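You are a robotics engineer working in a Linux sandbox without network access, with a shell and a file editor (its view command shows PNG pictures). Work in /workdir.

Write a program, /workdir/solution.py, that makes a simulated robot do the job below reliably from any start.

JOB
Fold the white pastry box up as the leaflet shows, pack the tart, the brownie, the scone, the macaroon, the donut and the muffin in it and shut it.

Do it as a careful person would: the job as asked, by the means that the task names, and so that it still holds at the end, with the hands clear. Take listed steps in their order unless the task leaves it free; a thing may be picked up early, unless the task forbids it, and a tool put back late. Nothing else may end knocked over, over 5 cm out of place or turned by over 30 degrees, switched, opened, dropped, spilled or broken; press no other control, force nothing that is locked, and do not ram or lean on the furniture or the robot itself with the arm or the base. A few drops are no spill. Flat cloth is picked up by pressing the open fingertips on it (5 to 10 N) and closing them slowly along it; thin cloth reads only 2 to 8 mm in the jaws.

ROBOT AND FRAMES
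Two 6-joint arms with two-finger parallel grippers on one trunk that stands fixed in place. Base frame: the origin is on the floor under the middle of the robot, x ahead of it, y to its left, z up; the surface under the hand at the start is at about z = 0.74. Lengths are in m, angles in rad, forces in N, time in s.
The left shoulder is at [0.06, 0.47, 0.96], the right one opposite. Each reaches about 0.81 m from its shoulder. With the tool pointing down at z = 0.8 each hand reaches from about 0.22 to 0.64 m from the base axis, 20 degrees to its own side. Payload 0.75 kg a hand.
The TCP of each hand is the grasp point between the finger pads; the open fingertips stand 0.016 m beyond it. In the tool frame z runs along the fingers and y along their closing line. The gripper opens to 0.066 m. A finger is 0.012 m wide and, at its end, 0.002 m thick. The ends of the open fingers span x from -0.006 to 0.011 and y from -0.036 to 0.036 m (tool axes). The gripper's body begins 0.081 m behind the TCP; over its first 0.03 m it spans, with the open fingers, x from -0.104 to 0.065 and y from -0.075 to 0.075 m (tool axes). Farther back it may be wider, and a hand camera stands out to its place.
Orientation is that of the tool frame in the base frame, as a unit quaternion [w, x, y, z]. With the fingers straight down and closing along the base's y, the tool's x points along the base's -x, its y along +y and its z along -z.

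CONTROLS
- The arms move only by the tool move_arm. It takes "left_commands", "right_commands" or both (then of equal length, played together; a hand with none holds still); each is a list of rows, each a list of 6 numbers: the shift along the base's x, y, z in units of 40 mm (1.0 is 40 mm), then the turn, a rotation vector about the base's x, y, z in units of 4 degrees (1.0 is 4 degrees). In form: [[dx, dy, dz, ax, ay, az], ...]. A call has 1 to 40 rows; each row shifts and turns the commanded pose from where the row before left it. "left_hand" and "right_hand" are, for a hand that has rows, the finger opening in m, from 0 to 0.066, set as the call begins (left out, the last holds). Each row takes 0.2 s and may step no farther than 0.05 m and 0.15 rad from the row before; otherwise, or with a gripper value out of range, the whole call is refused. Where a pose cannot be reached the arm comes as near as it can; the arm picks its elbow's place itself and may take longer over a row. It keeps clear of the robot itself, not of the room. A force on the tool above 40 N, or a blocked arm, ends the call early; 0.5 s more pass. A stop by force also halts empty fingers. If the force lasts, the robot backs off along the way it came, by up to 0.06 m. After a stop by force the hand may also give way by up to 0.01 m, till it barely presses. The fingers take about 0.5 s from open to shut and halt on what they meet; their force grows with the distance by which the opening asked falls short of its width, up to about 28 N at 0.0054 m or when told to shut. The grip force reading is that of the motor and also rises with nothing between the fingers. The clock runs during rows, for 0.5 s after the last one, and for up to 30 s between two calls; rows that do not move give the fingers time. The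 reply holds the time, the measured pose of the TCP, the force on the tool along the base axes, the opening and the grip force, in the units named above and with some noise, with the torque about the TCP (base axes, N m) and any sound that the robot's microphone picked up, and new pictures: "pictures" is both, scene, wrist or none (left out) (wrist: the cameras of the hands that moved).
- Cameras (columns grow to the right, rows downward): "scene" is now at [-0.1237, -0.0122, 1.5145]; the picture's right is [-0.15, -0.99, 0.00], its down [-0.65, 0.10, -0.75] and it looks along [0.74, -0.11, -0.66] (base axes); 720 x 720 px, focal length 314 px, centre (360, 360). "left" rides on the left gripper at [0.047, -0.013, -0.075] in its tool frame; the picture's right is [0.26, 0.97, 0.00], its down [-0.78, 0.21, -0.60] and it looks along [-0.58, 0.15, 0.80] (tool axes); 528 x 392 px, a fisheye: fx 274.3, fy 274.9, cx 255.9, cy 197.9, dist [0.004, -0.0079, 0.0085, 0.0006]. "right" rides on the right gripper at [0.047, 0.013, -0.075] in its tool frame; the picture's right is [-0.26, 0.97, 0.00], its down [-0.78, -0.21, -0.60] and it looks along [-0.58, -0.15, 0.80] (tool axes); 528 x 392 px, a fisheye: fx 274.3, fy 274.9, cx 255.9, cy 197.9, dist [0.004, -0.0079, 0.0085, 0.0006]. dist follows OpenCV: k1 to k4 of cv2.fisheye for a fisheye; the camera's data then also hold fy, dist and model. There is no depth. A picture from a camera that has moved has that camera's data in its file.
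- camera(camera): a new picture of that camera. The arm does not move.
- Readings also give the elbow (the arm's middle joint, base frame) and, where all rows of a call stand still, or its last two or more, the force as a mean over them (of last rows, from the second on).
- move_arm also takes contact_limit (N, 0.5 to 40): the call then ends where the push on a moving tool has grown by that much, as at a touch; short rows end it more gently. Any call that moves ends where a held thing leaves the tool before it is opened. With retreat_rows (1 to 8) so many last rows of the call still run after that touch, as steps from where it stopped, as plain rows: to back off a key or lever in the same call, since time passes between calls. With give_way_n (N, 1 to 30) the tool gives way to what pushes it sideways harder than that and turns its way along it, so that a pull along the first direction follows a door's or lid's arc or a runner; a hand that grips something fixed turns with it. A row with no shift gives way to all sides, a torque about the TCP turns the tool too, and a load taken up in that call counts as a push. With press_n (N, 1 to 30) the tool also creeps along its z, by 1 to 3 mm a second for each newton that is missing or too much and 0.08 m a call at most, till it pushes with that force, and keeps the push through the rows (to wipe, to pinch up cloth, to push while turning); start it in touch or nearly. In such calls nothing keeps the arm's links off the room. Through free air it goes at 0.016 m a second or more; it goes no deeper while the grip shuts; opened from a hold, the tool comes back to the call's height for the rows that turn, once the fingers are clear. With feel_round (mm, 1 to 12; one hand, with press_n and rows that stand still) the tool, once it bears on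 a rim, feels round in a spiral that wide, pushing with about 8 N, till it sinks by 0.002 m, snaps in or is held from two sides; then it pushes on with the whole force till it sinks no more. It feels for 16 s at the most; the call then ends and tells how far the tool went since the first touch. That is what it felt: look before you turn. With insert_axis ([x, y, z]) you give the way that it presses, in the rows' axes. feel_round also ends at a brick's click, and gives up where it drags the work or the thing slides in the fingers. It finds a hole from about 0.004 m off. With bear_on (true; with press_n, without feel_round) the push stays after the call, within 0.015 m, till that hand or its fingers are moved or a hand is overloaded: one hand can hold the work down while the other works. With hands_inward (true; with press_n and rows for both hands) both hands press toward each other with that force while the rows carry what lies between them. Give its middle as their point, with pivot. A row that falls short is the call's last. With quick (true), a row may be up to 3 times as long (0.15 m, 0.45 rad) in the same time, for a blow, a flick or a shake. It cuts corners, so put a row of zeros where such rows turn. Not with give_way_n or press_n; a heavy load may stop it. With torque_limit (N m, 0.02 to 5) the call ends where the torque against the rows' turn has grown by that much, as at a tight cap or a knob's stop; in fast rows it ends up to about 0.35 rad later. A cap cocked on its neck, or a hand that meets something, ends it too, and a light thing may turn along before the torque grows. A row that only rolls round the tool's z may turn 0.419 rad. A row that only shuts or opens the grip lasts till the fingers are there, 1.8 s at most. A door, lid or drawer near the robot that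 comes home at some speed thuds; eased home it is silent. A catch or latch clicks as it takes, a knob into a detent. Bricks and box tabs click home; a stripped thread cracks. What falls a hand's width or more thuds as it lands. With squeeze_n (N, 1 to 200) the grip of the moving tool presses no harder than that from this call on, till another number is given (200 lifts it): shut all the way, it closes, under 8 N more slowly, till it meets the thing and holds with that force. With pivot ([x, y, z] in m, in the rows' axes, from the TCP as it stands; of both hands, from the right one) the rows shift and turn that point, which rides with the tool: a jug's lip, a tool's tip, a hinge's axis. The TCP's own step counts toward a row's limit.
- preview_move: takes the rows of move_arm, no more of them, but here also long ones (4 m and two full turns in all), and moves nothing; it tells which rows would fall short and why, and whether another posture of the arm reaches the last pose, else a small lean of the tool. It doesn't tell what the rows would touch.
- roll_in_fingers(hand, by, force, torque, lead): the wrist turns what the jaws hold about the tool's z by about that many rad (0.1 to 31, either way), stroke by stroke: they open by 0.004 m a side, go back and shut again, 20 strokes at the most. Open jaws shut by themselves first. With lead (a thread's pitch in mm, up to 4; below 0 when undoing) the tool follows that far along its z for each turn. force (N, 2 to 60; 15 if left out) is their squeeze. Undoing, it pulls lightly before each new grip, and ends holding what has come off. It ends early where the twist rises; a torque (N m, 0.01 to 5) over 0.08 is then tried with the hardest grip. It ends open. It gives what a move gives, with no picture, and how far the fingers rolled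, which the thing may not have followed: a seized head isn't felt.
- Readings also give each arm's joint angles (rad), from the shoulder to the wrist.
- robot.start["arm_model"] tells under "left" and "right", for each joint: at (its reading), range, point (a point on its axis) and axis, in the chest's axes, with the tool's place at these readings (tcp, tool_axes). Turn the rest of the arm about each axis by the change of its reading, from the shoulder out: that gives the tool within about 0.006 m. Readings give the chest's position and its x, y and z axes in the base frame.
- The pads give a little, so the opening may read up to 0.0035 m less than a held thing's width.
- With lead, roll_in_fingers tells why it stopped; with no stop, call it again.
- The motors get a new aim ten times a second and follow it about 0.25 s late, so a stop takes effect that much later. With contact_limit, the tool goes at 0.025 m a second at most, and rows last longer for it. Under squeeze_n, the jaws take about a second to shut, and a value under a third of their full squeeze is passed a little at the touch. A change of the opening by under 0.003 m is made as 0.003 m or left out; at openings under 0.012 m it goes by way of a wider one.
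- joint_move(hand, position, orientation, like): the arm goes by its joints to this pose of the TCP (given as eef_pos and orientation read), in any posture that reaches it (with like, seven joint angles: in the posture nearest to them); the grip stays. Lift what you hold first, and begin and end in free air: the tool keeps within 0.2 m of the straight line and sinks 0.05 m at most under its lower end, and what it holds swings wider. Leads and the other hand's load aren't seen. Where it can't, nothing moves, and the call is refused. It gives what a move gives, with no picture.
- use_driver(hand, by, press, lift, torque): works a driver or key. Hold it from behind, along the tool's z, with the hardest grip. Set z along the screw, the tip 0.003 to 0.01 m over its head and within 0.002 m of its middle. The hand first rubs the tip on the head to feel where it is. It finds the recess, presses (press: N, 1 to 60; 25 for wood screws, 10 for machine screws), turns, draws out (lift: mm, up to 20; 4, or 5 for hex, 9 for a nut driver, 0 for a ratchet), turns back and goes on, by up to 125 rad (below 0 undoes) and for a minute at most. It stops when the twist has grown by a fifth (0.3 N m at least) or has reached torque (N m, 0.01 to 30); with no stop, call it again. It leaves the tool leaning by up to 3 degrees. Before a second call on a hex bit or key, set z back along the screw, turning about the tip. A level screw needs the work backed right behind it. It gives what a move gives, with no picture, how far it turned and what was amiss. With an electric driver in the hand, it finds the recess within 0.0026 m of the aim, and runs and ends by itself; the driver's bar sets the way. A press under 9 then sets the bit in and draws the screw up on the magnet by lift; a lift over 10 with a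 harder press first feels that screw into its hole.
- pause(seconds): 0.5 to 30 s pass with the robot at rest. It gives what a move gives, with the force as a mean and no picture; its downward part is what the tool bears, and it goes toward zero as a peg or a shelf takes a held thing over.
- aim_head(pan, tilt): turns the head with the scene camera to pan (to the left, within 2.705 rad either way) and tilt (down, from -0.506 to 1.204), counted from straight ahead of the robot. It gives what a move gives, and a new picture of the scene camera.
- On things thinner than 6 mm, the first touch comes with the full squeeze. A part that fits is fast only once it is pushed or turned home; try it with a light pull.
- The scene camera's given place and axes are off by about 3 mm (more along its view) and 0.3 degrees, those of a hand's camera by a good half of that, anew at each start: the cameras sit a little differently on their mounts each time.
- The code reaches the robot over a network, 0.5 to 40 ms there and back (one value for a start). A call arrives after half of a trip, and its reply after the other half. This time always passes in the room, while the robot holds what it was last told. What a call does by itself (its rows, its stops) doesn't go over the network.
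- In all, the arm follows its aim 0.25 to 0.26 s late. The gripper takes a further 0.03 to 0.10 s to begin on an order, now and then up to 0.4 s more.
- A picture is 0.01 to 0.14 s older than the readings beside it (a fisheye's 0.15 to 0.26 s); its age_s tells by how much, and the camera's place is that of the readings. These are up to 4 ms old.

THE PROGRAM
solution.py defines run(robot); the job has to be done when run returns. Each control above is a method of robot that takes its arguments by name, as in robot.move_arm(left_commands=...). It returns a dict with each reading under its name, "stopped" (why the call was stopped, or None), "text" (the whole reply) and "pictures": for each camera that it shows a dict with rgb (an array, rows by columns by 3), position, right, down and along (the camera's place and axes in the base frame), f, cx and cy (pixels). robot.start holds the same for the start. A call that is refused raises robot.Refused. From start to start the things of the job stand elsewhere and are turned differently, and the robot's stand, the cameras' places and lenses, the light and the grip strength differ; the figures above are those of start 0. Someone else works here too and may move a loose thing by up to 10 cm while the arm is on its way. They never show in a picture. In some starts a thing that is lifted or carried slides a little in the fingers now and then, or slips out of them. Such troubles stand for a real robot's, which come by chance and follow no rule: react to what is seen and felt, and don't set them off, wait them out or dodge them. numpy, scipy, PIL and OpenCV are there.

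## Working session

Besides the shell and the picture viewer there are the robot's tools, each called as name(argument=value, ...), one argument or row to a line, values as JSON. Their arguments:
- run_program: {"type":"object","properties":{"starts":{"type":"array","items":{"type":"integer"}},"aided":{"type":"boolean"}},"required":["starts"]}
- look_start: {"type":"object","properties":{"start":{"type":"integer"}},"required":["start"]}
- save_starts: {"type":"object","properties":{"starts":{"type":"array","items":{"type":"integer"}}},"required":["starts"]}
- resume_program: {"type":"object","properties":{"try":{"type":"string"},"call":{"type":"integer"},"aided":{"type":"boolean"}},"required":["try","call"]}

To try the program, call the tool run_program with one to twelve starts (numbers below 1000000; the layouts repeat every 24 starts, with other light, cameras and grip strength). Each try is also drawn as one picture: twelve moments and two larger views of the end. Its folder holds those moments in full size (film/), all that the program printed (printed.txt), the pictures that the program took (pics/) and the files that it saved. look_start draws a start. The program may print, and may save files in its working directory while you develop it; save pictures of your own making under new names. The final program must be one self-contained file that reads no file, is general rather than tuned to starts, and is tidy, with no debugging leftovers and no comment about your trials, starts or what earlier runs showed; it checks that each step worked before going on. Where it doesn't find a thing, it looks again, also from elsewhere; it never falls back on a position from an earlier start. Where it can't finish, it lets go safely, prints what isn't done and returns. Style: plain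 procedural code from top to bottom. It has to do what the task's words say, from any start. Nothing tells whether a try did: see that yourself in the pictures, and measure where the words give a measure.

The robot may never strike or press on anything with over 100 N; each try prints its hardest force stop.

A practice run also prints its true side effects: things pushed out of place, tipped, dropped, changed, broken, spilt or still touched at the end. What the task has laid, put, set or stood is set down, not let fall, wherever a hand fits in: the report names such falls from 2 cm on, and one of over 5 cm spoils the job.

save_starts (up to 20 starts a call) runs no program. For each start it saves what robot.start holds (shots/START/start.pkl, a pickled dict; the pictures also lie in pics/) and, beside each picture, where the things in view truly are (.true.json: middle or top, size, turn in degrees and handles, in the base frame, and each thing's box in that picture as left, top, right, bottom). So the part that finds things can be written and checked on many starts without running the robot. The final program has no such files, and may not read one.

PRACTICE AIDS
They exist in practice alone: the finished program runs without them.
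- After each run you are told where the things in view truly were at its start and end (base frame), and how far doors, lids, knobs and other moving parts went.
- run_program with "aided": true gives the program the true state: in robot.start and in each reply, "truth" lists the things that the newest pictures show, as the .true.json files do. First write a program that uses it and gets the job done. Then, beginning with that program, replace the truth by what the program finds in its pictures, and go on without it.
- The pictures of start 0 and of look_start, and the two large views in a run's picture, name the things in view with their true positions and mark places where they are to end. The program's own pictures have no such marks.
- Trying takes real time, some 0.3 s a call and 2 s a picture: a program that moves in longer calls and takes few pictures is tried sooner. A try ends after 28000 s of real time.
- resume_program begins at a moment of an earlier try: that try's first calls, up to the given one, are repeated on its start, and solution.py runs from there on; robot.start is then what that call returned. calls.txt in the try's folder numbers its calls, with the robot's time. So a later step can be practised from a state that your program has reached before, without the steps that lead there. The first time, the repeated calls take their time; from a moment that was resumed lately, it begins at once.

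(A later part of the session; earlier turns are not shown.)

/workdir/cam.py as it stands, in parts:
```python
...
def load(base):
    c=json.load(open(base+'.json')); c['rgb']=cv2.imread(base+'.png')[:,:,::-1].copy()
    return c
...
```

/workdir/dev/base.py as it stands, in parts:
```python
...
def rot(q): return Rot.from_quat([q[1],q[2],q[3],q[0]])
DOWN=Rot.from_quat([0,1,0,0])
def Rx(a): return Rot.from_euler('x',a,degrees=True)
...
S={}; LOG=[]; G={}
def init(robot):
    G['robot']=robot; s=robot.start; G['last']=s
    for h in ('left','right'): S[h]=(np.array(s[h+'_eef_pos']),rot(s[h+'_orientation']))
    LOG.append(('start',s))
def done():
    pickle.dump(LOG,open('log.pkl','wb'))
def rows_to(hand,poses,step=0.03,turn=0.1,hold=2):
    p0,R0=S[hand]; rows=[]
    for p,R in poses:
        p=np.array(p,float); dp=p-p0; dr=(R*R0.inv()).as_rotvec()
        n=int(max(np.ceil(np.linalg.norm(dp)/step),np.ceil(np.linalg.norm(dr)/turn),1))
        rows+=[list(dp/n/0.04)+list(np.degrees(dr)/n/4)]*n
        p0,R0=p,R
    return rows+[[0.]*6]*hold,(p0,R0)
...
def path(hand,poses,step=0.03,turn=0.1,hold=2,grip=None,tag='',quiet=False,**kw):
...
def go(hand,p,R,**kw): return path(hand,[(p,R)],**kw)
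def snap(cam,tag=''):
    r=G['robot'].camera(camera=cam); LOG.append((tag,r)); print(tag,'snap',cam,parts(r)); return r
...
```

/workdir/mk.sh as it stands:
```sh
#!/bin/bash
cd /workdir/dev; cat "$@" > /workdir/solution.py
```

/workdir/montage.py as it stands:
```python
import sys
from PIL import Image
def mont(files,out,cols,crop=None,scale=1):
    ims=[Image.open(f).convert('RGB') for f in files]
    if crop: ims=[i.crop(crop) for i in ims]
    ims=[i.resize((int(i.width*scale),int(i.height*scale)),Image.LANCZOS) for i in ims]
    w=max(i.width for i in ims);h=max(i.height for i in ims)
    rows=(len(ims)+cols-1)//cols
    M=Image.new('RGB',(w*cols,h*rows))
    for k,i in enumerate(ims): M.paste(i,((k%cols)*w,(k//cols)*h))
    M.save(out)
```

View /workdir/pics/m1.png

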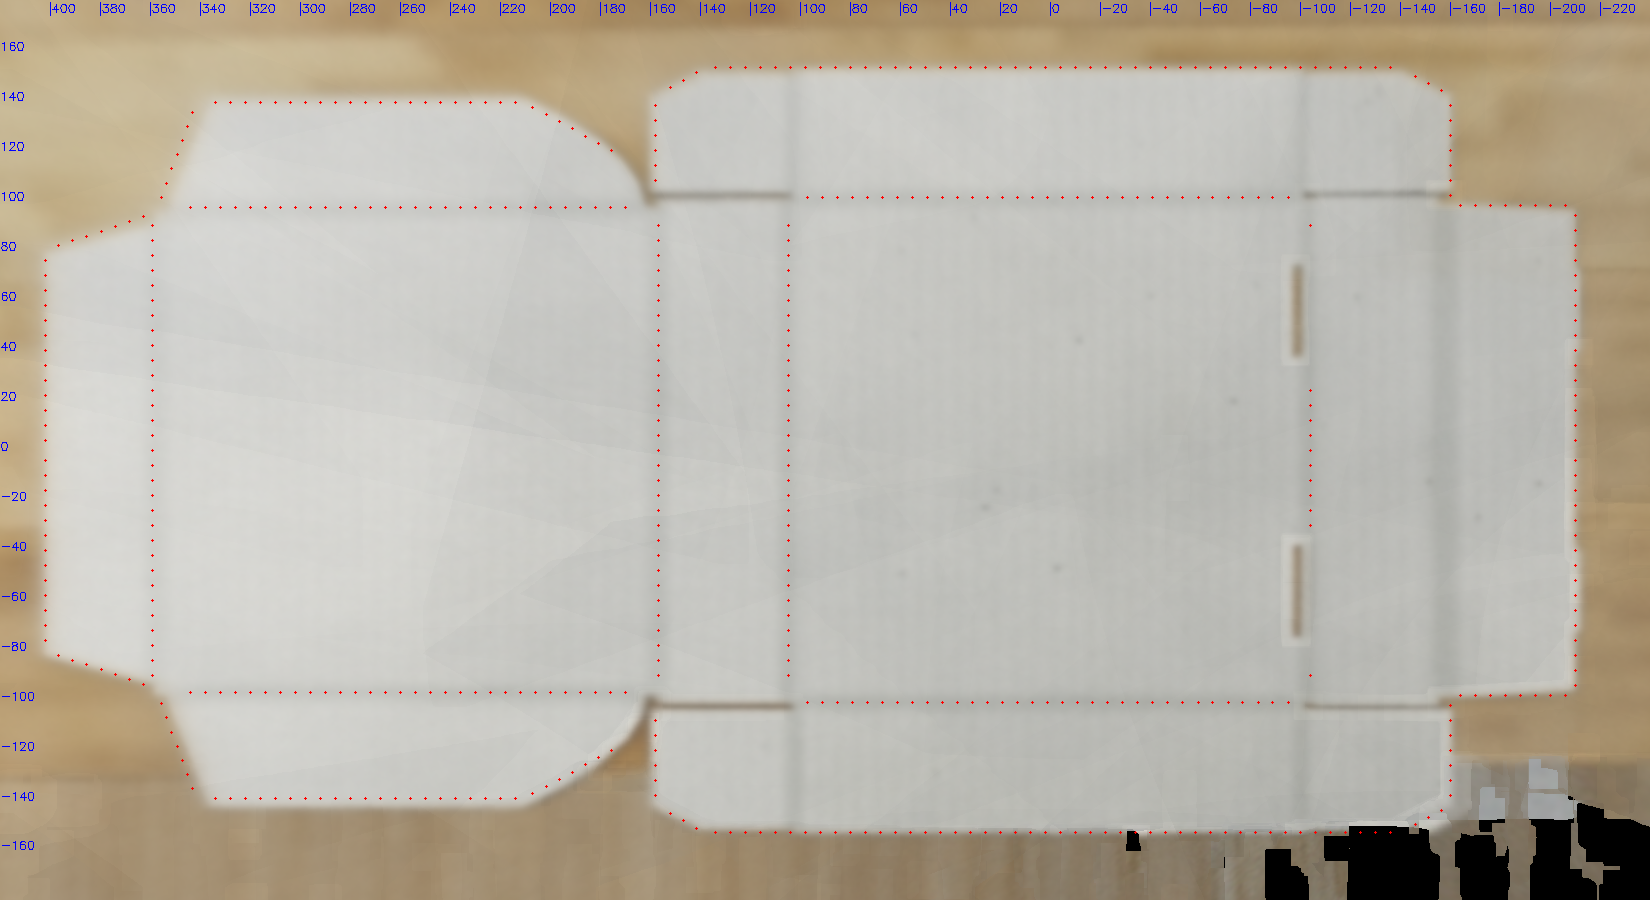

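```bash
cd /workdir; cat > dev/e2.py <<'E'
def run(robot):
    init(robot)
    go('left',[0.41,0.2,0.80],DOWN,grip=0.0)
    for z in (0.775,0.765,0.76,0.755,0.75,0.745,0.74):
        go('left',[0.41,0.2,z],DOWN,step=0.005,tag='press')
    R=Rx(30)*DOWN
    tip=lambda p: np.array(p)-R.apply([0,-0.034,0.016])
    go('right',tip([0.40,-0.015,0.79]),R)
    for z in (0.76,0.75,0.745,0.74,0.735,0.73):
        go('right',tip([0.40,-0.015,z]),R,step=0.005,tag='press')
    snap('right')
    for y in (0.0,0.01,0.02,0.03):
        go('right',tip([0.40,y,0.733]),R,step=0.003,tag='slide',pictures='wrist')
    for z in (0.74,0.75,0.76,0.77):
        go('right',tip([0.40,0.033,z]),R,step=0.003,tag='lift',pictures='wrist')
    done()
E
./mk.sh base.py e2.py
```

```text
(no output)
```

run_program(
  starts=[5],
  aided=true,
)

```text
start 5: the program ran to its end; ended at 39 s after 24 calls; force stops 0; side effects: tart box is still touched; tart box inner is still touched; picture: runs/006_start5/film.png
truly, at the start (base frame, m): white pastry box middle [0.415, 0.226, 0.741], turned -4.0 degrees; tart middle [0.314, -0.241, 0.751], turned -155.0 degrees; white pastry box inside top [0.415, 0.227, 0.742], turned -4.0 degrees; brownie middle [0.333, -0.323, 0.751], turned -35.0 degrees; scone middle [0.337, -0.135, 0.753], turned -80.0 degrees; macaroon middle [0.547, -0.065, 0.754], turned -7.0 degrees; donut middle [0.428, -0.306, 0.75], turned 150.0 degrees; muffin middle [0.493, -0.182, 0.755], turned 65.0 degrees; white pastry box left front ear middle [0.28, 0.103, 0.741], turned to -0.0 degrees (shut 90.0, open 0.0); white pastry box front wall middle [0.406, 0.095, 0.741], turned to -0.0 degrees (shut 90.0, open 0.0); white pastry box wall top middle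 [0.405, 0.067, 0.741], turned to -0.0 degrees (shut 90.0, open 0.0); white pastry box inner wall middle [0.403, 0.039, 0.741], turned to -0.0 degrees (shut 90.0, open 0.0); white pastry box left side middle [0.288, 0.234, 0.741], turned to 0.0 degrees (shut 90.0, open 0.0); white pastry box right front ear middle [0.533, 0.086, 0.741], turned to -0.0 degrees (shut 90.0, open 0.0); white pastry box right side middle [0.542, 0.217, 0.741], turned to 0.0 degrees (shut 90.0, open 0.0); white pastry box left back ear middle [0.298, 0.364, 0.741], turned to 0.0 degrees (shut 90.0, open 0.0)
truly, at the end (base frame, m): white pastry box middle [0.42, 0.227, 0.741], turned -4.0 degrees; tart middle [0.314, -0.241, 0.751], turned -155.0 degrees; white pastry box inside top [0.42, 0.228, 0.742], turned -4.0 degrees; brownie middle [0.333, -0.323, 0.751], turned -35.0 degrees; scone middle [0.337, -0.135, 0.753], turned -80.0 degrees; macaroon middle [0.547, -0.065, 0.754], turned -7.0 degrees; donut middle [0.428, -0.306, 0.75], turned 150.0 degrees; muffin middle [0.493, -0.182, 0.755], turned 65.0 degrees; white pastry box inner wall middle [0.407, 0.04, 0.744], turned to 1.2 degrees (shut 90.0, open 0.0); white pastry box wall top middle [0.409, 0.068, 0.742], turned to 1.3 degrees (shut 90.0, open 0.0); white pastry box front wall middle [0.411, 0.096, 0.742], turned to 1.5 degrees (shut 90.0, open 0.0); white pastry box left side middle [0.293, 0.235, 0.741], turned to 0.0 degrees (shut 90.0, open 0.0); white pastry box right side middle [0.546, 0.218, 0.741], turned to 0.0 degrees (shut 90.0, open 0.0); white pastry box left front ear middle [0.284, 0.104, 0.741], turned to 0.0 degrees (shut 90.0, open 0.0); white pastry box right front ear middle [0.537, 0.087, 0.741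], turned to 0.0 degrees (shut 90.0, open 0.0); white pastry box back wall middle [0.428, 0.357, 0.741], turned to 0.0 degrees (shut 90.0, open 0.0)
truly, parts that move: white pastry box left front ear turns from 90 (shut) to 0 (open) degrees: -0 at the start, -0 to -0 on the way, 0 at the end; white pastry box front wall turns from 90 (shut) to 0 (open) degrees: -0 at the start, -0 to 1.5 on the way, 1.5 at the end; white pastry box wall top turns from 90 (shut) to 0 (open) degrees: -0 at the start, -0 to 1.3 on the way, 1.3 at the end; white pastry box inner wall turns from 90 (shut) to 0 (open) degrees: -0 at the start, -0 to 1.2 on the way, 1.2 at the end; white pastry box left side turns from 90 (shut) to 0 (open) degrees: 0 at the start, 0 to 0 on the way, 0 at the end; white pastry box right front ear turns from 90 (shut) to 0 (open) degrees: -0 at the start, -0 to -0 on the way, 0 at the end; white pastry box right side turns from 90 (shut) to 0 (open) degrees: 0 at the start, 0 to 0 on the way, 0 at the end; white pastry box left back ear turns from 90 (shut) to 0 (open) degrees: 0 at the start, 0 to 0 on the way, 0 at the end
9   
press r cmd [0.4    0.0064 0.7609] err [-2.7 -3.6  5.3] [ 0.1  0.3 -0.4] F [-6.95, -10.05, 9.49] w 0.0659   
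 snap right BOX[0.417, 0.224, 0.741] yaw -4.0 tilt 0 | inner wall=-0 | wall top=-0 | front wall=0 | left side=0 | right side=0 | right front ear=0 | left front ear=0 | back wall=0
slide r cmd [0.4    0.0214 0.7639] err [ 0.9 -6.3  2.1] [ 0.  -0.3 -0.8] F [-8.85, -12.04, 6.58] w 0.0659   BOX[0.418, 0.224, 0.741] yaw -4.0 tilt 0 | inner wall=-0 | wall top=-0 | front wall=0 | left side=0 | right side=0 | right front ear=0 | left front ear=0 | back wall=0
slide r cmd [0.4    0.0314 0.7639] err [ 0.8 -6.9  2. ] [ 0.  -0.4 -0.8] F [-7.97, -11.85, 5.85] w 0.0659   BOX[0.418, 0.224, 0.741] yaw -4.0 tilt 0 | inner wall=-0 | wall top=-0 | front wall=0 | left side=0 | right side=0 | right front ear=0 | left front ear=0 | back wall=0
slide r cmd [0.4    0.0414 0.7639] err [ 1.8 -8.1  2. ] [-0.1 -0.4 -0.7] F [-8.77, -14.17, 6.53] w 0.0659   BOX[0.418, 0.224, 0.741] yaw -4.0 tilt 0 | inner wall=-0 | wall top=-0 | front wall=0 | left side=0 | right side=0 | right front ear=0 | left front ear=0 | back wall=0
slide r cmd [0.4    0.0514 0.7639] err [ 10.9 -15.    1.4] [-0.7 -0.9 -0.7] F [-10.35, -25.33, 11.47] w 0.0659   BOX[0.419, 0.227, 0.741] yaw -4.0 tilt 0 | inner wall=0 | wall top=0 | front wall=0 | left side=0 | right side=0 | right front ear=0 | left front ear=0 | back wall=0
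lift r cmd [0.4    0.0544 0.7709] err [ 10.7 -18.   -5.7] [-1.2 -0.4 -1.1] F [-9.52, -23.58, 6.8] w 0.0659   BOX[0.419, 0.227, 0.741] yaw -4.0 tilt 0 | inner wall=0 | wall top=0 | front wall=0 | left side=0 | right side=0 | right front ear=0 | left front ear=0 | back wall=0
lift r cmd [0.4    0.0544 0.7809] err [  6.3 -17.6 -15.8] [-1.8  0.4 -1. ] F [-1.09, -11.59, 3.2] w 0.0659   BOX[0.419, 0.227, 0.741] yaw -4.0 tilt 0 | inner wall=0 | wall top=0 | front wall=0 | left side=0 | right side=0 | right front ear=0 | left front ear=0 | back wall=0
lift r cmd [0.4    0.0544 0.7909] err [  1.4 -17.2 -26.1] [-2.5  0.9 -0.8] F [0.37, -7.18, -2.67] w 0.0659   BOX[0.419, 0.227, 0.741] yaw -4.0 tilt 0 | inner wall=0 | wall top=0 | front wall=0 | left side=0 | right side=0 | left front ear=0 | right front ear=0 | back wall=0
lift r cmd [0.4    0.0544 0.8009] err [  1.2 -16.8 -30.9] [-2.6  1.  -0.7] F [0.99, -6.01, -5.45] w 0.0659   BOX[0.42, 0.227, 0.741] yaw -4.0 tilt 0 | inner wall=1 | wall top=1 | front wall=2 | left side=0 | right side=0 | left front ear=0 | right front ear=0 | back wall=0
```

```bash
cd /workdir; head -16 runs/006_start5/printed.txt; python3 -c "
from montage import *
import glob
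F=sorted(glob.glob('runs/006_start5/pics/*_right.png'))
mont([F[1],F[4],F[5],F[-1]],'pics/m1.png',2,None,1.3)
"
```

```text
 l cmd [0.41 0.2  0.8 ] err [-0.8  0.4  6.9] [-0.7 -0.6  0.2] F [1.83, -1.83, 3.07] w 0.0   
press l cmd [0.41  0.2   0.775] err [-1.5  0.7  6.9] [-0.8 -0.6  0.1] F [1.67, -1.75, 3.44] w 0.0   
press l cmd [0.41  0.2   0.765] err [-1.5  0.8  7.3] [-0.8 -0.7  0.1] F [1.86, -1.61, 3.42] w 0.0   
press l cmd [0.41 0.2  0.76] err [-1.8  0.9  8.2] [-0.7 -0.6  0.2] F [1.74, -1.53, 3.24] w 0.0   
press l cmd [0.41  0.2   0.755] err [-1.7  1.1  6.9] [-0.8 -0.6  0.2] F [2.23, -2.1, 2.95] w 0.0   
press l cmd [0.41 0.2  0.75] err [-1.7  1.4 10.4] [-0.8 -0.6  0.1] F [-1.31, 0.31, 11.78] w 0.0   
press l cmd [0.41  0.2   0.745] err [-1.4  1.1 15.3] [-0.8 -0.7  0.1] F [-7.13, 5.28, 19.79] w 0.0   
press l cmd [0.41 0.2  0.74] err [-0.4  0.  20.4] [-1.1 -1.1  0. ] F [-8.62, 6.69, 27.18] w 0.0   
 r cmd [0.4    0.0064 0.8209] err [-4.  -6.6 -2. ] [-0.5  0.5 -0.4] F [-6.94, -8.11, 2.3] w 0.0659   
press r cmd [0.4    0.0064 0.7909] err [-2.7 -4.3 -0.3] [-0.1  0.2 -0.3] F [-3.37, -3.94, 3.25] w 0.0659   
press r cmd [0.4    0.0064 0.7809] err [-2.5 -3.7  0.7] [-0.1  0.2 -0.3] F [-4.08, -4.38, 3.33] w 0.0659   
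press r cmd [0.4    0.0064 0.7759] err [-2.6 -3.6  1. ] [-0.1  0.1 -0.3] F [-3.46, -4.48, 3.27] w 0.0659   
press r cmd [0.4    0.0064 0.7709] err [-2.5 -3.6  0.5] [-0.1  0.2 -0.3] F [-3.61, -4.13, 3.35] w 0.0659   
press r cmd [0.4    0.0064 0.7659] err [-2.9 -3.9  0.5] [-0.1  0.2 -0.3] F [-3.52, -4.53, 3.59] w 0.0659   
press r cmd [0.4    0.0064 0.7609] err [-2.7 -3.6  5.3] [ 0.1  0.3 -0.4] F [-6.95, -10.05, 9.49] w 0.0659   
 snap right BOX[0.417, 0.224, 0.741] yaw -4.0 tilt 0 | inner wall=-0 | wall top=-0 | front wall=0 | left side=0 | right side=0 | right front ear=0 | left front ear=0 | back wall=0
```

View /workdir/pics/m1.png

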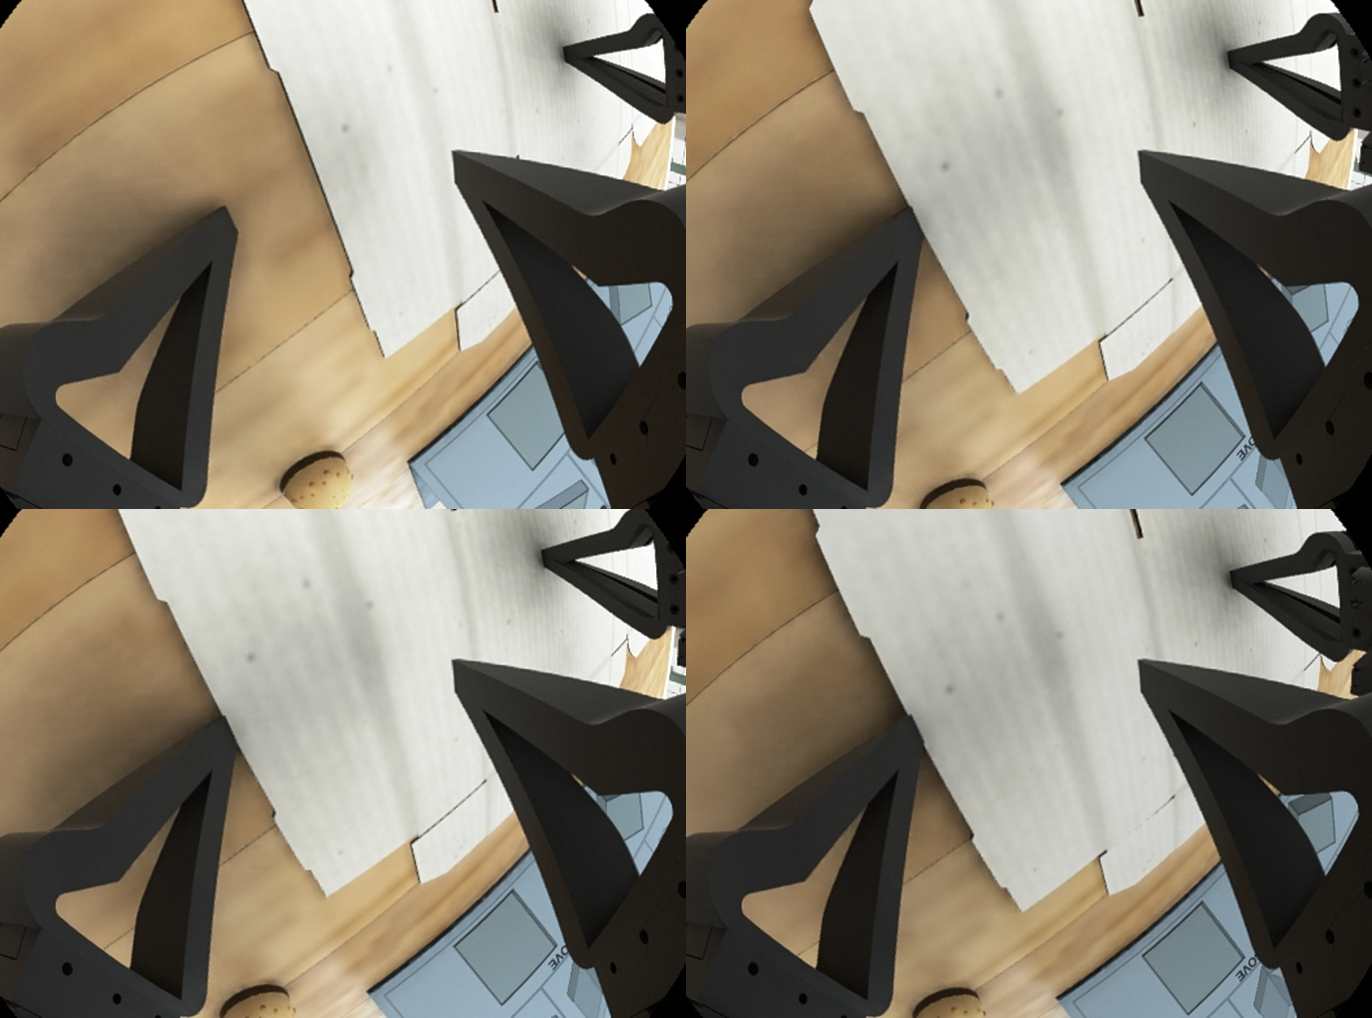

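```bash
cd /workdir; cat > dev/kin.py <<'E'
import numpy as np
SHOULDER={'left':np.array([0.06,0.47,0.96]),'right':np.array([0.06,-0.47,0.96])}
MIRROR={'left':np.array([-1,1,1,-1,1,-1]),'right':np.ones(6)}
UPPER,BEND,FORE,TOOL=0.30594,0.1974,0.3,0.1998
def mz(a): c,s=np.cos(a),np.sin(a); return np.array([[c,-s,0],[s,c,0],[0,0,1.]])
def my(a): c,s=np.cos(a),np.sin(a); return np.array([[c,0,s],[0,1.,0],[-s,0,c]])
def mx(a): c,s=np.cos(a),np.sin(a); return np.array([[1.,0,0],[0,c,-s],[0,s,c]])
def chain(hand,q):
    A=mz(q[0]); s=SHOULDER[hand]; e=s+UPPER*(A@my(q[1]+BEND))[:,2]
    B=A@my(q[1]+q[2]); w=e+FORE*B[:,2]; C=B@mz(q[3]); R=C@my(q[4])@mz(q[5])
    return w+TOOL*R[:,2],R,np.array([s,s,e,w,w,w]),np.array([A[:,2],A[:,1],A[:,1],B[:,2],C[:,1],R[:,2]])
def fk(hand,q): return chain(hand,q)[:2]
def jac(hand,q):
    p,R,o,a=chain(hand,q); return np.vstack([np.cross(a,p-o).T,a.T])
def ik(hand,p,R,near=None):
    w=np.asarray(p)-TOOL*R[:,2]-SHOULDER[hand]; r=np.hypot(w[0],w[1]); d=np.linalg.norm(w)
    if d>UPPER+FORE-0.001: return None
    q0=np.arctan2(w[1],w[0]); t=np.arctan2(r,w[2])
    a=np.arccos((UPPER**2+d*d-FORE**2)/(2*UPPER*d)); b=np.arccos((FORE**2+d*d-UPPER**2)/(2*FORE*d))
    q1=t-a-BEND; q2=t+b-q1; M=(mz(q0)@my(q1+q2)).T@R
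    q=np.array([q0,q1,q2,np.arctan2(M[1,2],M[0,2]),np.arccos(np.clip(M[2,2],-1,1)),np.arctan2(M[2,1],-M[2,0])])
    if near is not None:
        f=q+[0,0,0,np.pi,-2*q[4],np.pi]
        q,f=[near+(x-near+np.pi)%(2*np.pi)-np.pi for x in (q,f)]
        if np.abs(f-near).sum()<np.abs(q-near).sum(): q=f
    return q
def read_q(r,hand): return np.array(r[hand+'_joint angles'])[[0,1,3,4,5,6]]*MIRROR[hand]
E
cat > dev/e3.py <<'E'
def run(robot):
    init(robot); t0=time.time()
    rng=np.random.default_rng(1); out=[]
    H=('left','right'); qc={h:read_q(robot.start,h) for h in H}
    def send(goal,n,hold):
        kw={}
        for h in H:
            poses=[fk(h,qc[h]+(goal[h]-qc[h])*k/n) for k in range(1,n+1)]
            rows,end=rows_to(h,[(p,Rot.from_matrix(R)) for p,R in poses],1,1,hold); S[h]=end; kw[h+'_commands']=rows
        r=robot.move_arm(**kw)
        if r['stopped'] or 'reach' in r['text']: print(r['text'])
        out.append((dict(qc),dict(goal),n,hold,r)); qc.update(goal)
    for x,y,z,t,yaw in ((0.3,0.3,0.9,0,0),(0.4,0.2,0.9,-20,30),(0.4,0.12,0.92,-30,0),(0.3,0.45,0.9,10,-40),(0.45,0.25,0.88,20,0)):
        q0={}
        for h,s in zip(H,(1,-1)):
            az=np.arctan2(s*y-s*0.47,x-0.06)
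            q0[h]=ik(h,[x,s*y,z],mz(az)@mx(np.radians(s*t/2))@my(np.radians(t)+np.pi)@mz(np.radians(s*yaw)))
        send(q0,25,3)
        for k in range(14):
            amp=rng.choice([0.01,0.03,0.06,0.1]); d=rng.uniform(-1,1,6)*amp*[1,0.7,1,1.5,1.5,1.5]
            g={h:q0[h]+d*MIRROR[h] for h in H}
            send(g,int(rng.choice([4,8,16])),0)
            send(g,2,0)
    print('real',time.time()-t0)
    pickle.dump(out,open('id.pkl','wb'))
E
./mk.sh base.py kin.py e3.py; python3 - <<'E'
import sys,pickle; sys.path.insert(0,'dev')
from kin import *; from base import rot
L=pickle.load(open('runs/005_start19/log.pkl','rb'))
for t,r in L[::6]:
  for h in ('left','right'):
    q=read_q(r,h); p,R=fk(h,q); print(np.round((p-r[h+'_eef_pos'])*1000,1),np.round(ik(h,r[h+'_eef_pos'],rot(r[h+'_orientation']).as_matrix())-q,3))
E
```

```text
[ 0.1 -0.2 -0. ] [-0.    -0.001  0.002  0.    -0.001 -0.001]
[0.6 0.1 0.1] [ 0.001 -0.001  0.001 -0.001  0.001  0.   ]
[ 0.   0.1 -0.4] [-0.    -0.003  0.002 -0.    -0.003 -0.   ]
[0.2 0.4 0.2] [ 0.    -0.001  0.002 -0.002 -0.001  0.003]
Traceback (most recent call last):
  File "<stdin>", line 6, in <module>
TypeError: unsupported operand type(s) for -: 'NoneType' and 'float'
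```

run_program(
  starts=[5,18],
  aided=true,
)

```text
start 5: the program ran to its end; ended at 263 s after 145 calls; force stops 0; side effects: none; picture: runs/007_start5/film.png
truly, at the start (base frame, m): white pastry box middle [0.415, 0.226, 0.741], turned -4.0 degrees; tart middle [0.314, -0.241, 0.751], turned -155.0 degrees; white pastry box inside top [0.415, 0.227, 0.742], turned -4.0 degrees; brownie middle [0.333, -0.323, 0.751], turned -35.0 degrees; scone middle [0.337, -0.135, 0.753], turned -80.0 degrees; macaroon middle [0.547, -0.065, 0.754], turned -7.0 degrees; donut middle [0.428, -0.306, 0.75], turned 150.0 degrees; muffin middle [0.493, -0.182, 0.755], turned 65.0 degrees; white pastry box left front ear middle [0.28, 0.103, 0.741], turned to -0.0 degrees (shut 90.0, open 0.0); white pastry box front wall middle [0.406, 0.095, 0.741], turned to -0.0 degrees (shut 90.0, open 0.0); white pastry box wall top middle [0.405, 0.067, 0.741], turned to -0.0 degrees (shut 90.0, open 0.0); white pastry box inner wall middle [0.403, 0.039, 0.741], turned to -0.0 degrees (shut 90.0, open 0.0); white pastry box left side middle [0.288, 0.234, 0.741], turned to 0.0 degrees (shut 90.0, open 0.0); white pastry box right front ear middle [0.533, 0.086, 0.741], turned to -0.0 degrees (shut 90.0, open 0.0); white pastry box right side middle [0.542, 0.217, 0.741], turned to 0.0 degrees (shut 90.0, open 0.0); white pastry box left back ear middle [0.298, 0.364, 0.741], turned to 0.0 degrees (shut 90.0, open 0.0)
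truly, at the end (base frame, m): white pastry box middle [0.415, 0.226, 0.741], turned -4.0 degrees; tart middle [0.314, -0.241, 0.751], turned -155.0 degrees; white pastry box inside top [0.415, 0.227, 0.742], turned -4.0 degrees; brownie middle [0.333, -0.323, 0.751], turned -35.0 degrees; scone middle [0.337, -0.135, 0.753], turned -80.0 degrees; macaroon middle [0.547, -0.065, 0.754], turned -7.0 degrees; donut middle [0.428, -0.306, 0.75], turned 150.0 degrees; muffin middle [0.493, -0.182, 0.755], turned 65.0 degrees; white pastry box right side middle [0.542, 0.217, 0.741], turned to 0.0 degrees (shut 90.0, open 0.0); white pastry box back wall middle [0.424, 0.356, 0.741], turned to -0.0 degrees (shut 90.0, open 0.0); white pastry box right back ear middle [0.551, 0.347, 0.741], turned to 0.0 degrees (shut 90.0, open 0.0); white pastry box front wall middle [0.406, 0.095, 0.741], turned to -0.0 degrees (shut 90.0, open 0.0); white pastry box left side middle [0.288, 0.234, 0.741], turned to 0.0 degrees (shut 90.0, open 0.0); white pastry box right front ear middle [0.533, 0.086, 0.741], turned to -0.0 degrees (shut 90.0, open 0.0); white pastry box wall top middle [0.405, 0.067, 0.741], turned to -0.0 degrees (shut 90.0, open 0.0); white pastry box left back ear middle [0.298, 0.364, 0.741], turned to 0.0 degrees (shut 90.0, open 0.0)
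truly, parts that move: white pastry box left front ear turns from 90 (shut) to 0 (open) degrees: -0 at the start, -0 to -0 on the way, -0 at the end; white pastry box front wall turns from 90 (shut) to 0 (open) degrees: -0 at the start, -0 to -0 on the way, -0 at the end; white pastry box wall top turns from 90 (shut) to 0 (open) degrees: -0 at the start, -0 to -0 on the way, -0 at the end; white pastry box inner wall turns from 90 (shut) to 0 (open) degrees: -0 at the start, -0 to -0 on the way, -0 at the end; white pastry box left side turns from 90 (shut) to 0 (open) degrees: 0 at the start, 0 to 0 on the way, 0 at the end; white pastry box right front ear turns from 90 (shut) to 0 (open) degrees: -0 at the start, -0 to -0 on the way, -0 at the end; white pastry box right side turns from 90 (shut) to 0 (open) degrees: 0 at the start, 0 to 0 on the way, 0 at the end; white pastry box left back ear turns from 90 (shut) to 0 (open) degrees: 0 at the start, 0 to 0 on the way, 0 at the end
real 155.44170570373535

start 18: the program ran to its end; ended at 264 s after 145 calls; force stops 0; side effects: none; picture: runs/007_start18/film.png
truly, at the start (base frame, m): white pastry box middle [0.449, 0.155, 0.741], turned -1.0 degrees; tart middle [0.446, -0.146, 0.751], turned -113.0 degrees; white pastry box inside top [0.449, 0.156, 0.742], turned -1.0 degrees; brownie middle [0.551, -0.204, 0.751], turned -156.0 degrees; scone middle [0.407, -0.273, 0.753], turned -18.0 degrees; macaroon middle [0.35, -0.109, 0.754], turned 70.0 degrees; donut middle [0.545, -0.098, 0.75], turned -6.0 degrees; muffin middle [0.433, -0.065, 0.756], turned -13.0 degrees; white pastry box front wall middle [0.448, 0.024, 0.741], turned to -0.0 degrees (shut 90.0, open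 0.0); white pastry box left side middle [0.322, 0.156, 0.741], turned to 0.0 degrees (shut 90.0, open 0.0); white pastry box left front ear middle [0.321, 0.024, 0.741], turned to -0.0 degrees (shut 90.0, open 0.0); white pastry box wall top middle [0.448, -0.005, 0.741], turned to -0.0 degrees (shut 90.0, open 0.0); white pastry box inner wall middle [0.447, -0.032, 0.741], turned to -0.0 degrees (shut 90.0, open 0.0); white pastry box right side middle [0.577, 0.153, 0.741], turned to 0.0 degrees (shut 90.0, open 0.0); white pastry box back wall middle [0.451, 0.285, 0.741], turned to 0.0 degrees (shut 90.0, open 0.0); white pastry box right front ear middle [0.575, 0.022, 0.741], turned to -0.0 degrees (shut 90.0, open 0.0)
truly, at the end (base frame, m): white pastry box middle [0.449, 0.155, 0.741], turned -1.0 degrees; tart middle [0.446, -0.146, 0.751], turned -113.0 degrees; white pastry box inside top [0.449, 0.156, 0.742], turned -1.0 degrees; brownie middle [0.551, -0.204, 0.751], turned -156.0 degrees; scone middle [0.407, -0.273, 0.753], turned -18.0 degrees; macaroon middle [0.35, -0.109, 0.754], turned 70.0 degrees; donut middle [0.545, -0.098, 0.75], turned -6.0 degrees; muffin middle [0.433, -0.065, 0.756], turned -13.0 degrees; white pastry box back wall middle [0.451, 0.285, 0.741], turned to 0.0 degrees (shut 90.0, open 0.0); white pastry box right back ear middle [0.578, 0.283, 0.741], turned to 0.0 degrees (shut 90.0, open 0.0); white pastry box left back ear middle [0.324, 0.286, 0.741], turned to 0.0 degrees (shut 90.0, open 0.0); white pastry box right side middle [0.577, 0.153, 0.741], turned to 0.0 degrees (shut 90.0, open 0.0); white pastry box lid middle [0.452, 0.412, 0.741], turned to 0.0 degrees (shut 90.0, open 0.0); white pastry box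 left side middle [0.322, 0.156, 0.741], turned to 0.0 degrees (shut 90.0, open 0.0); white pastry box right lid wing middle [0.571, 0.415, 0.741], turned to 0.0 degrees (shut 90.0, open 0.0); white pastry box left lid wing middle [0.334, 0.417, 0.741], turned to 0.0 degrees (shut 90.0, open 0.0)
truly, parts that move: white pastry box front wall turns from 90 (shut) to 0 (open) degrees: -0 at the start, -0 to -0 on the way, -0 at the end; white pastry box left side turns from 90 (shut) to 0 (open) degrees: 0 at the start, 0 to 0 on the way, 0 at the end; white pastry box left front ear turns from 90 (shut) to 0 (open) degrees: -0 at the start, -0 to -0 on the way, -0 at the end; white pastry box wall top turns from 90 (shut) to 0 (open) degrees: -0 at the start, -0 to -0 on the way, -0 at the end; white pastry box inner wall turns from 90 (shut) to 0 (open) degrees: -0 at the start, -0 to -0 on the way, -0 at the end; white pastry box right side turns from 90 (shut) to 0 (open) degrees: 0 at the start, 0 to 0 on the way, 0 at the end; white pastry box back wall turns from 90 (shut) to 0 (open) degrees: 0 at the start, 0 to 0 on the way, 0 at the end; white pastry box right front ear turns from 90 (shut) to 0 (open) degrees: -0 at the start, -0 to -0 on the way, -0 at the end
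real 161.66641998291016
```

```bash
cd /workdir; cat > an_id.py <<'E'
import sys,pickle; sys.path.insert(0,'dev')
from kin import *; from base import rot
import cv2
np.set_printoptions(linewidth=200,precision=1,suppress=True)
def grav(h,q):
    p,R,o,a=chain(h,q); s,e,w=o[0],o[2],o[3]
    ms=[(0.8,s*0.4+e*0.6,1),(0.3,e*0.6+w*0.4,2),(0.5,e*0.15+w*0.85,3),(0.8,w+R[:,2]*0.1,5)]
    return np.array([sum(np.cross(c-o[j],[0,0,-9.81*m])@a[j] for m,c,k in ms if k>=j) for j in range(6)])
img=np.full((4*230,6*300,3),255,np.uint8);row=0
for st in (5,18):
  D=pickle.load(open(f'runs/007_start{st}/id.pkl','rb'))
  for h in ('left','right'):
    Q=np.array([read_q(d[4],h) for d in D]); C=np.array([d[1][h] for d in D]); Gv=np.array([grav(h,q) for q in Q])
    T=np.array([jac(h,q).T@np.r_[d[4].get(h+'_mean force',d[4][h+'_ft_force']),d[4][h+'_torque']] for q,d in zip(Q,D)])
    E=(C-Q)*1000
    idx=[i for i in range(3,len(D)) if D[i][2]==2]
    print(st,h,'settle',np.abs(Q[idx]-Q[np.array(idx)-1]).mean(0)*1000)
    for j in range(6):
        out=''
        for sg in (1,-1):
            k=[i for i in idx if sg*(Q[i,j]-Q[i-2,j])>0.005]
            A=np.c_[np.ones(len(k)),Gv[k,j]] if j in(1,2,4) else np.ones((len(k),1))
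            co=np.linalg.lstsq(A,E[k,j],rcond=None)[0]
            out+=f'  dir{sg} n={len(k)} mean {E[k,j].mean():.1f} co={co} sd={np.std(E[k,j]-A@co):.1f}'
            for i in k: cv2.circle(img,(int(j*300+100+Gv[i,j]*20),int(row*230+115-E[i,j]*2.5)),2,(0,0,255) if sg>0 else (255,0,0),-1)
        cv2.line(img,(j*300,row*230+115),(j*300+290,row*230+115),(0,0,0))
        co=np.polyfit(E[idx,j]/1000,T[idx,j],1)
        print(j,out,' kp',co[0].round(1),co[1].round(2),'g',Gv[:,j].min().round(1),Gv[:,j].max().round(1))
    row+=1
cv2.imwrite('pics/m1.png',img)
E
python3 an_id.py
```

```text
5 left settle [0.4 0.3 0.9 0.4 0.6 0.6]
0   dir1 n=30 mean -8.0 co=[-8.] sd=2.9  dir-1 n=30 mean -12.7 co=[-12.7] sd=3.1  kp -27.3 -0.26 g 0.0 0.0
1   dir1 n=17 mean 15.7 co=[30.3 -2.5] sd=7.0  dir-1 n=16 mean -13.3 co=[22.9 -6.3] sd=7.4  kp -22.7 0.34 g 3.5 8.3
2   dir1 n=29 mean 4.6 co=[-29.    9.8] sd=7.6  dir-1 n=30 mean -7.3 co=[-59.8  14.8] sd=6.6  kp -132.3 -0.08 g 3.1 4.0
3   dir1 n=30 mean 22.6 co=[22.6] sd=7.0  dir-1 n=32 mean 17.7 co=[17.7] sd=8.5  kp -1.7 0.04 g -0.1 0.2
4   dir1 n=27 mean -15.8 co=[-15.9 -42.2] sd=6.1  dir-1 n=33 mean -19.9 co=[-18.5 -43.1] sd=6.1  kp -12.7 -0.27 g -0.4 0.3
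5   dir1 n=33 mean -19.5 co=[-19.5] sd=9.4  dir-1 n=32 mean -25.4 co=[-25.4] sd=9.8  kp -1.1 -0.02 g -0.0 0.0
5 right settle [0.5 0.5 0.8 0.8 0.9 0.6]
0   dir1 n=31 mean 9.0 co=[9.] sd=3.0  dir-1 n=31 mean 6.2 co=[6.2] sd=3.7  kp -22.7 0.17 g 0.0 0.0
1   dir1 n=18 mean 8.8 co=[21.4 -2.1] sd=4.6  dir-1 n=17 mean -18.6 co=[11.6 -5.2] sd=6.8  kp -24.9 0.27 g 3.6 8.3
2   dir1 n=29 mean 2.9 co=[-3.9  2. ] sd=7.0  dir-1 n=29 mean -9.9 co=[-34.6   7. ] sd=6.5  kp -134.1 -0.34 g 3.1 4.0
3   dir1 n=34 mean -14.8 co=[-14.8] sd=8.4  dir-1 n=31 mean -17.8 co=[-17.8] sd=7.5  kp -1.2 -0.03 g -0.2 0.1
4   dir1 n=27 mean -6.9 co=[ -6.9 -27.9] sd=5.7  dir-1 n=32 mean -12.4 co=[-11.1 -36.5] sd=5.1  kp -22.9 -0.24 g -0.4 0.3
5   dir1 n=34 mean 17.9 co=[17.9] sd=8.8  dir-1 n=33 mean 14.3 co=[14.3] sd=10.5  kp -0.5 0.0 g -0.0 0.0
18 left settle [0.4 0.3 0.9 0.8 0.8 0.8]
0   dir1 n=31 mean -6.0 co=[-6.] sd=4.9  dir-1 n=30 mean -10.3 co=[-10.3] sd=4.1  kp -14.2 -0.13 g 0.0 0.0
1   dir1 n=15 mean 15.4 co=[37.4 -3.8] sd=6.0  dir-1 n=15 mean -15.9 co=[24.3 -7. ] sd=8.4  kp -27.1 0.37 g 3.6 8.4
2   dir1 n=31 mean 11.9 co=[-16.2   8.1] sd=5.8  dir-1 n=31 mean 1.5 co=[-31.8   9.4] sd=6.4  kp -144.2 1.06 g 3.1 4.0
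3   dir1 n=31 mean 22.7 co=[22.7] sd=8.1  dir-1 n=34 mean 16.6 co=[16.6] sd=8.0  kp -1.1 0.03 g -0.1 0.2
4   dir1 n=28 mean -19.7 co=[-20.1 -38.5] sd=6.4  dir-1 n=31 mean -24.6 co=[-23.7 -29.5] sd=6.7  kp -22.6 -0.59 g -0.4 0.3
5   dir1 n=33 mean -16.8 co=[-16.8] sd=8.9  dir-1 n=34 mean -20.7 co=[-20.7] sd=9.1  kp 0.2 0.0 g -0.0 0.0
18 right settle [0.4 0.4 1.  1.1 0.8 0.9]
0   dir1 n=29 mean 10.0 co=[10.] sd=3.1  dir-1 n=31 mean 5.7 co=[5.7] sd=4.0  kp -22.6 0.17 g 0.0 0.0
1   dir1 n=14 mean 9.8 co=[14.8 -0.8] sd=5.3  dir-1 n=17 mean -18.3 co=[12.9 -5.5] sd=6.9  kp -29.4 0.2 g 3.6 8.4
2   dir1 n=29 mean 2.5 co=[-10.5   3.8] sd=6.0  dir-1 n=31 mean -8.2 co=[-26.9   5.3] sd=5.9  kp -139.3 -0.53 g 3.1 4.0
3   dir1 n=35 mean -15.7 co=[-15.7] sd=10.0  dir-1 n=31 mean -21.2 co=[-21.2] sd=9.3  kp -1.6 -0.03 g -0.2 0.1
4   dir1 n=28 mean -7.0 co=[ -6.7 -32.9] sd=5.7  dir-1 n=32 mean -11.2 co=[ -9.9 -34.2] sd=5.3  kp -15.9 -0.28 g -0.4 0.3
5   dir1 n=34 mean 19.3 co=[19.3] sd=11.8  dir-1 n=34 mean 15.1 co=[15.1] sd=10.1  kp -0.1 -0.0 g -0.0 0.0
```

```bash
cd /workdir; python3 - <<'E'
import sys,pickle; sys.path.insert(0,'dev')
from kin import *; from base import rot,Rot
np.set_printoptions(linewidth=200,precision=1,suppress=True)
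D=pickle.load(open(f'runs/007_start5/id.pkl','rb'))
h='left'
for i in list(range(0,34))+list(range(58,145,8)):
    a,g,n,hold,r=D[i]; q=read_q(r,h); p,R=fk(h,g[h])
    T=jac(h,q).T@np.r_[r.get(h+'_mean force',r[h+'_ft_force']),r[h+'_torque']]
    print(i,n,r['time_s'],'dq',((g[h]-a[h])*1000).round().astype(int),'e',((g[h]-q)*1000).round().astype(int),(r[h+'_eef_pos']-p)*1000,np.degrees((rot(r[h+'_orientation'])*Rot.from_matrix(R).inv()).as_rotvec()),'T',(T*100).round().astype(int))
E
```

```text
0 25 6.2 dq [ 299 -405 1068    0 -678  913] e [ -3   0   3  19 -20 -12] [-3.7  0.3  0.8] [-0.2  1.3  0.3] T [  -5  -10 -275  -23 -150  -11]
1 8 8.3 dq [-27 -15  27  17  -7 -29] e [-16   0   4  26 -18 -31] [-1.6  1.7  1.3] [-0.6  1.3 -0. ] T [  34  -24 -268   11 -133   -4]
2 2 9.2 dq [0 0 0 0 0 0] e [-16   0   4  26 -16 -31] [-1.8  1.8  1.2] [-0.6  1.3 -0. ] T [  19  -25 -294    5 -153   -1]
3 8 11.3 dq [ 24  -5 -12 -20  -8   4] e [-10   1  -7  20 -20 -26] [-5.7  3.4 -1.5] [ 0.1  1.7 -0.2] T [-18 129  23  -4 -34   1]
4 2 12.2 dq [0 0 0 0 0 0] e [-10   1  -5  20 -20 -26] [-5.5  3.3 -1.3] [-0.   1.7 -0.2] T [-16 107  25  -2 -25   4]
5 4 13.6 dq [  4  15 -17  12   8  18] e [ -9  15  -9  23 -15 -17] [-5.5  2.8  2.2] [-0.7  0.9  0.4] T [ 24  97 217   5  64  -6]
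6 2 14.5 dq [0 0 0 0 0 0] e [ -9  15  -9  23 -15 -17] [-5.2  2.6  2.4] [-0.7  0.9  0.4] T [ -3 106 219 -17  62  -7]
7 4 15.9 dq [ -1  12  11 -16   8  14] e [-10  27   3  16 -17 -17] [-0.9  1.1  8.5] [-1.  -0.2  0.1] T [  5 -64 -17  10   7   3]
8 2 16.8 dq [0 0 0 0 0 0] e [-10  25   3  16 -19 -17] [-1.   1.1  8.4] [-1.  -0.1  0.2] T [-19 -53  -2  -3  13   3]
9 4 18.1 dq [-57  -5 -55 -15  49 -27] e [-19  22  -8  15 -16 -25] [-1.9  5.   4.8] [-0.7  0.4  0. ] T [ 38  85 311  43 131   9]
10 2 19.0 dq [0 0 0 0 0 0] e [-19  22  -6  15 -16 -25] [-1.7  4.7  5. ] [-0.7  0.4  0. ] T [ 14  69 276  23 118   5]
11 16 22.8 dq [148   3  38 154  -7 -85] e [ -7  19   7  23 -18 -34] [-1.  -1.   6.9] [-1.1  0.2 -0.7] T [   2  -79 -115   -4  -16   -5]
12 2 23.7 dq [0 0 0 0 0 0] e [ -9  19   7  23 -18 -33] [-1.  -0.7  6.8] [-1.1  0.2 -0.5] T [-33 -46 -62 -17 -15   3]
13 8 25.8 dq [ -87    1    8 -132  -35  116] e [-19  21   8  19 -22 -24] [0.9 2.3 8.2] [-1.   0.1  0.3] T [  14  -84 -142   11  -24    1]
14 2 26.7 dq [0 0 0 0 0 0] e [-18  21   8  19 -22 -26] [0.5 2.1 8. ] [-1.1  0.2  0.3] T [  15  -96 -173   15  -49    2]
15 16 30.4 dq [-27  19 -37 -54 -63  65] e [-13  22  -6  21 -25 -18] [-4.4  3.8  5.7] [-0.5  0.9  0.3] T [ 22  93 344  32 192   5]
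16 2 31.3 dq [0 0 0 0 0 0] e [-13  22  -4  21 -25 -18] [-4.2  3.6  5.8] [-0.6  0.8  0.3] T [  4  59 285  22 174   3]
17 16 35.1 dq [ 15 -19  36  61  41 -80] e [-11   3   8  28 -17 -32] [-1.2 -0.6  3.1] [-0.9  1.  -0.2] T [ -14  -48 -323  -15 -203    1]
18 2 36.0 dq [0 0 0 0 0 0] e [-11   3   8  28 -17 -32] [-1.5 -0.3  3. ] [-0.9  1.1 -0.2] T [ -29  -23 -265  -21 -179    2]
19 16 39.7 dq [-13 -14 -17 -19  42 -37] e [-15  -3  -5  17 -14 -26] [-3.2  4.  -1.6] [-0.1  1.4 -0. ] T [ 30  97  14  30 -51   6]
20 2 40.6 dq [0 0 0 0 0 0] e [-15  -3  -5  17 -14 -26] [-3.1  3.9 -1.4] [-0.2  1.4 -0. ] T [  4 101   6  10 -60   4]
21 4 42.0 dq [  24   64    2  -14 -170  -10] e [ -7  25  -3  22 -21 -26] [-3.7  1.2  7.4] [-0.9  0.4 -0.4] T [-45 -85  -1  -9  59   7]
22 2 43.0 dq [0 0 0 0 0 0] e [ -7  25  -3  22 -21 -26] [-3.6  1.2  7.3] [-0.9  0.4 -0.4] T [-34 -46  38  -9  64   4]
23 16 46.7 dq [-23 -39  25  50 167  78] e [-18  -4   8  23 -13 -23] [0.6 1.4 1.3] [-0.6  0.9  0.5] T [  19  -18 -300    2 -205   -5]
24 2 47.6 dq [0 0 0 0 0 0] e [-18  -2   8  23 -13 -23] [0.3 1.5 1.2] [-0.6  0.9  0.5] T [  23   -8 -273   -3 -195  -10]
25 16 51.3 dq [107  29 -77  15 -79 -83] e [-12  17  -5  28 -24 -34] [-5.3  2.1  4. ] [-0.8  1.2 -0.4] T [  5  73 332   2 196   2]
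26 2 52.2 dq [0 0 0 0 0 0] e [-12  17  -3  28 -22 -34] [-4.9  2.   4.2] [-0.9  1.1 -0.3] T [-27  57 284 -17 174   0]
27 4 53.6 dq [-75 -87  39 -23 -16  33] e [-19  -7  10  24 -17 -29] [ 0.2  2.3 -0.3] [-0.3  1.4  0.2] T [  33   21 -245   18 -144    2]
28 2 54.5 dq [0 0 0 0 0 0] e [-16  -6   8  24 -17 -29] [-0.4  1.7  0.3] [-0.3  1.3  0.1] T [  11  -14 -278    7 -155    1]
29 25 60.6 dq [  22  281 -226 -320 -230  810] e [-11   8   2  24 -40 -27] [-4.6  3.3  3.1] [-0.3  1.7 -0.5] T [-57  49 288  19 177   4]
30 8 62.7 dq [ -45   22  -14 -110   40  -93] e [-16   9  -1  17 -28 -28] [-1.   4.9  3.7] [-0.3  0.7 -0.4] T [-44  60 281  36 130   5]
31 2 63.6 dq [0 0 0 0 0 0] e [-16   9   0  19 -28 -28] [-1.   4.5  3.7] [-0.3  0.9 -0.3] T [-39  54 258  39 128  10]
32 8 65.8 dq [ 42 -34  44 133 -62 131] e [ -7 -26  21  24 -43 -23] [-2.4 -0.4 -5.9] [ 0.3  2.8 -0.6] T [  37   28 -265  -22 -147   -7]
33 2 66.7 dq [0 0 0 0 0 0] e [ -9 -26  21  24 -43 -23] [-2.5 -0.1 -6. ] [ 0.3  2.6 -0.5] T [  32   19 -274  -30 -151  -11]
58 25 110.0 dq [ -97   60  -98 -205  -81 -378] e [-15  10  -8  29 -27 -42] [-3.   4.6  1.5] [-0.3  0.8 -0.9] T [-47  24 277  38 168   9]
66 2 120.8 dq [0 0 0 0 0 0] e [-11   3  -4  28 -22 -38] [-1.5  3.6  0.1] [-0.2  0.6 -0.9] T [-36 -23  89  16  71   8]
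74 2 133.3 dq [0 0 0 0 0 0] e [-12 -26   9  25 -15 -26] [ 1.2  1.4 -9.3] [ 0.2  1.6 -0.2] T [  81   46 -263  -17 -183    1]
82 2 146.2 dq [0 0 0 0 0 0] e [ -8 -22   2  32 -20 -33] [-2.5  1.2 -9.5] [ 0.2  1.9 -0.7] T [  45   36 -255  -24 -141    3]
90 8 165.4 dq [ 23   6 -20 -46  72 -16] e [ -4  14 -10   2  -7 -20] [-4.5  1.4  1.7] [-0.3  0.1 -0.7] T [-28  95 137 -18 -13   3]
98 4 181.5 dq [-55  12  59  32  75 -87] e [-12  17   8   9 -10 -17] [1.2 1.2 5.8] [-0.5 -0.6  0. ] T [   6  -45 -219   11 -136    0]
106 8 193.8 dq [ 83 -22  59 -57  34 -65] e [ -4  11   2   7  -4 -23] [ 0.  -0.4  2.9] [-0.7 -0.3 -0.6] T [ -28  -38 -284   13 -186    6]
114 8 210.9 dq [ 20  12 -39  81 -19 -34] e [ -8  35 -14  13 -13 -23] [-7.   0.5  5.5] [-0.8 -0.1 -0.5] T [ 12  79 309 -28 174  -2]
122 2 225.4 dq [0 0 0 0 0 0] e [ -6 -26 -18  16  -7 -15] [ -7.2   4.1 -15.5] [ 0.6  2.9 -0.2] T [-17 211 125   3   3   4]
130 2 238.4 dq [0 0 0 0 0 0] e [-7 14 -8 16 -3 -4] [-1.8  1.4  4.7] [-0.8  0.3  0.6] T [ 15 -32  99  -2  83  -1]
138 2 251.3 dq [0 0 0 0 0 0] e [ -8 -19  -6  13  -3  -4] [-3.1  3.  -8.9] [0.3 1.9 0.6] T [  21  -19 -348   12 -265   -3]
```

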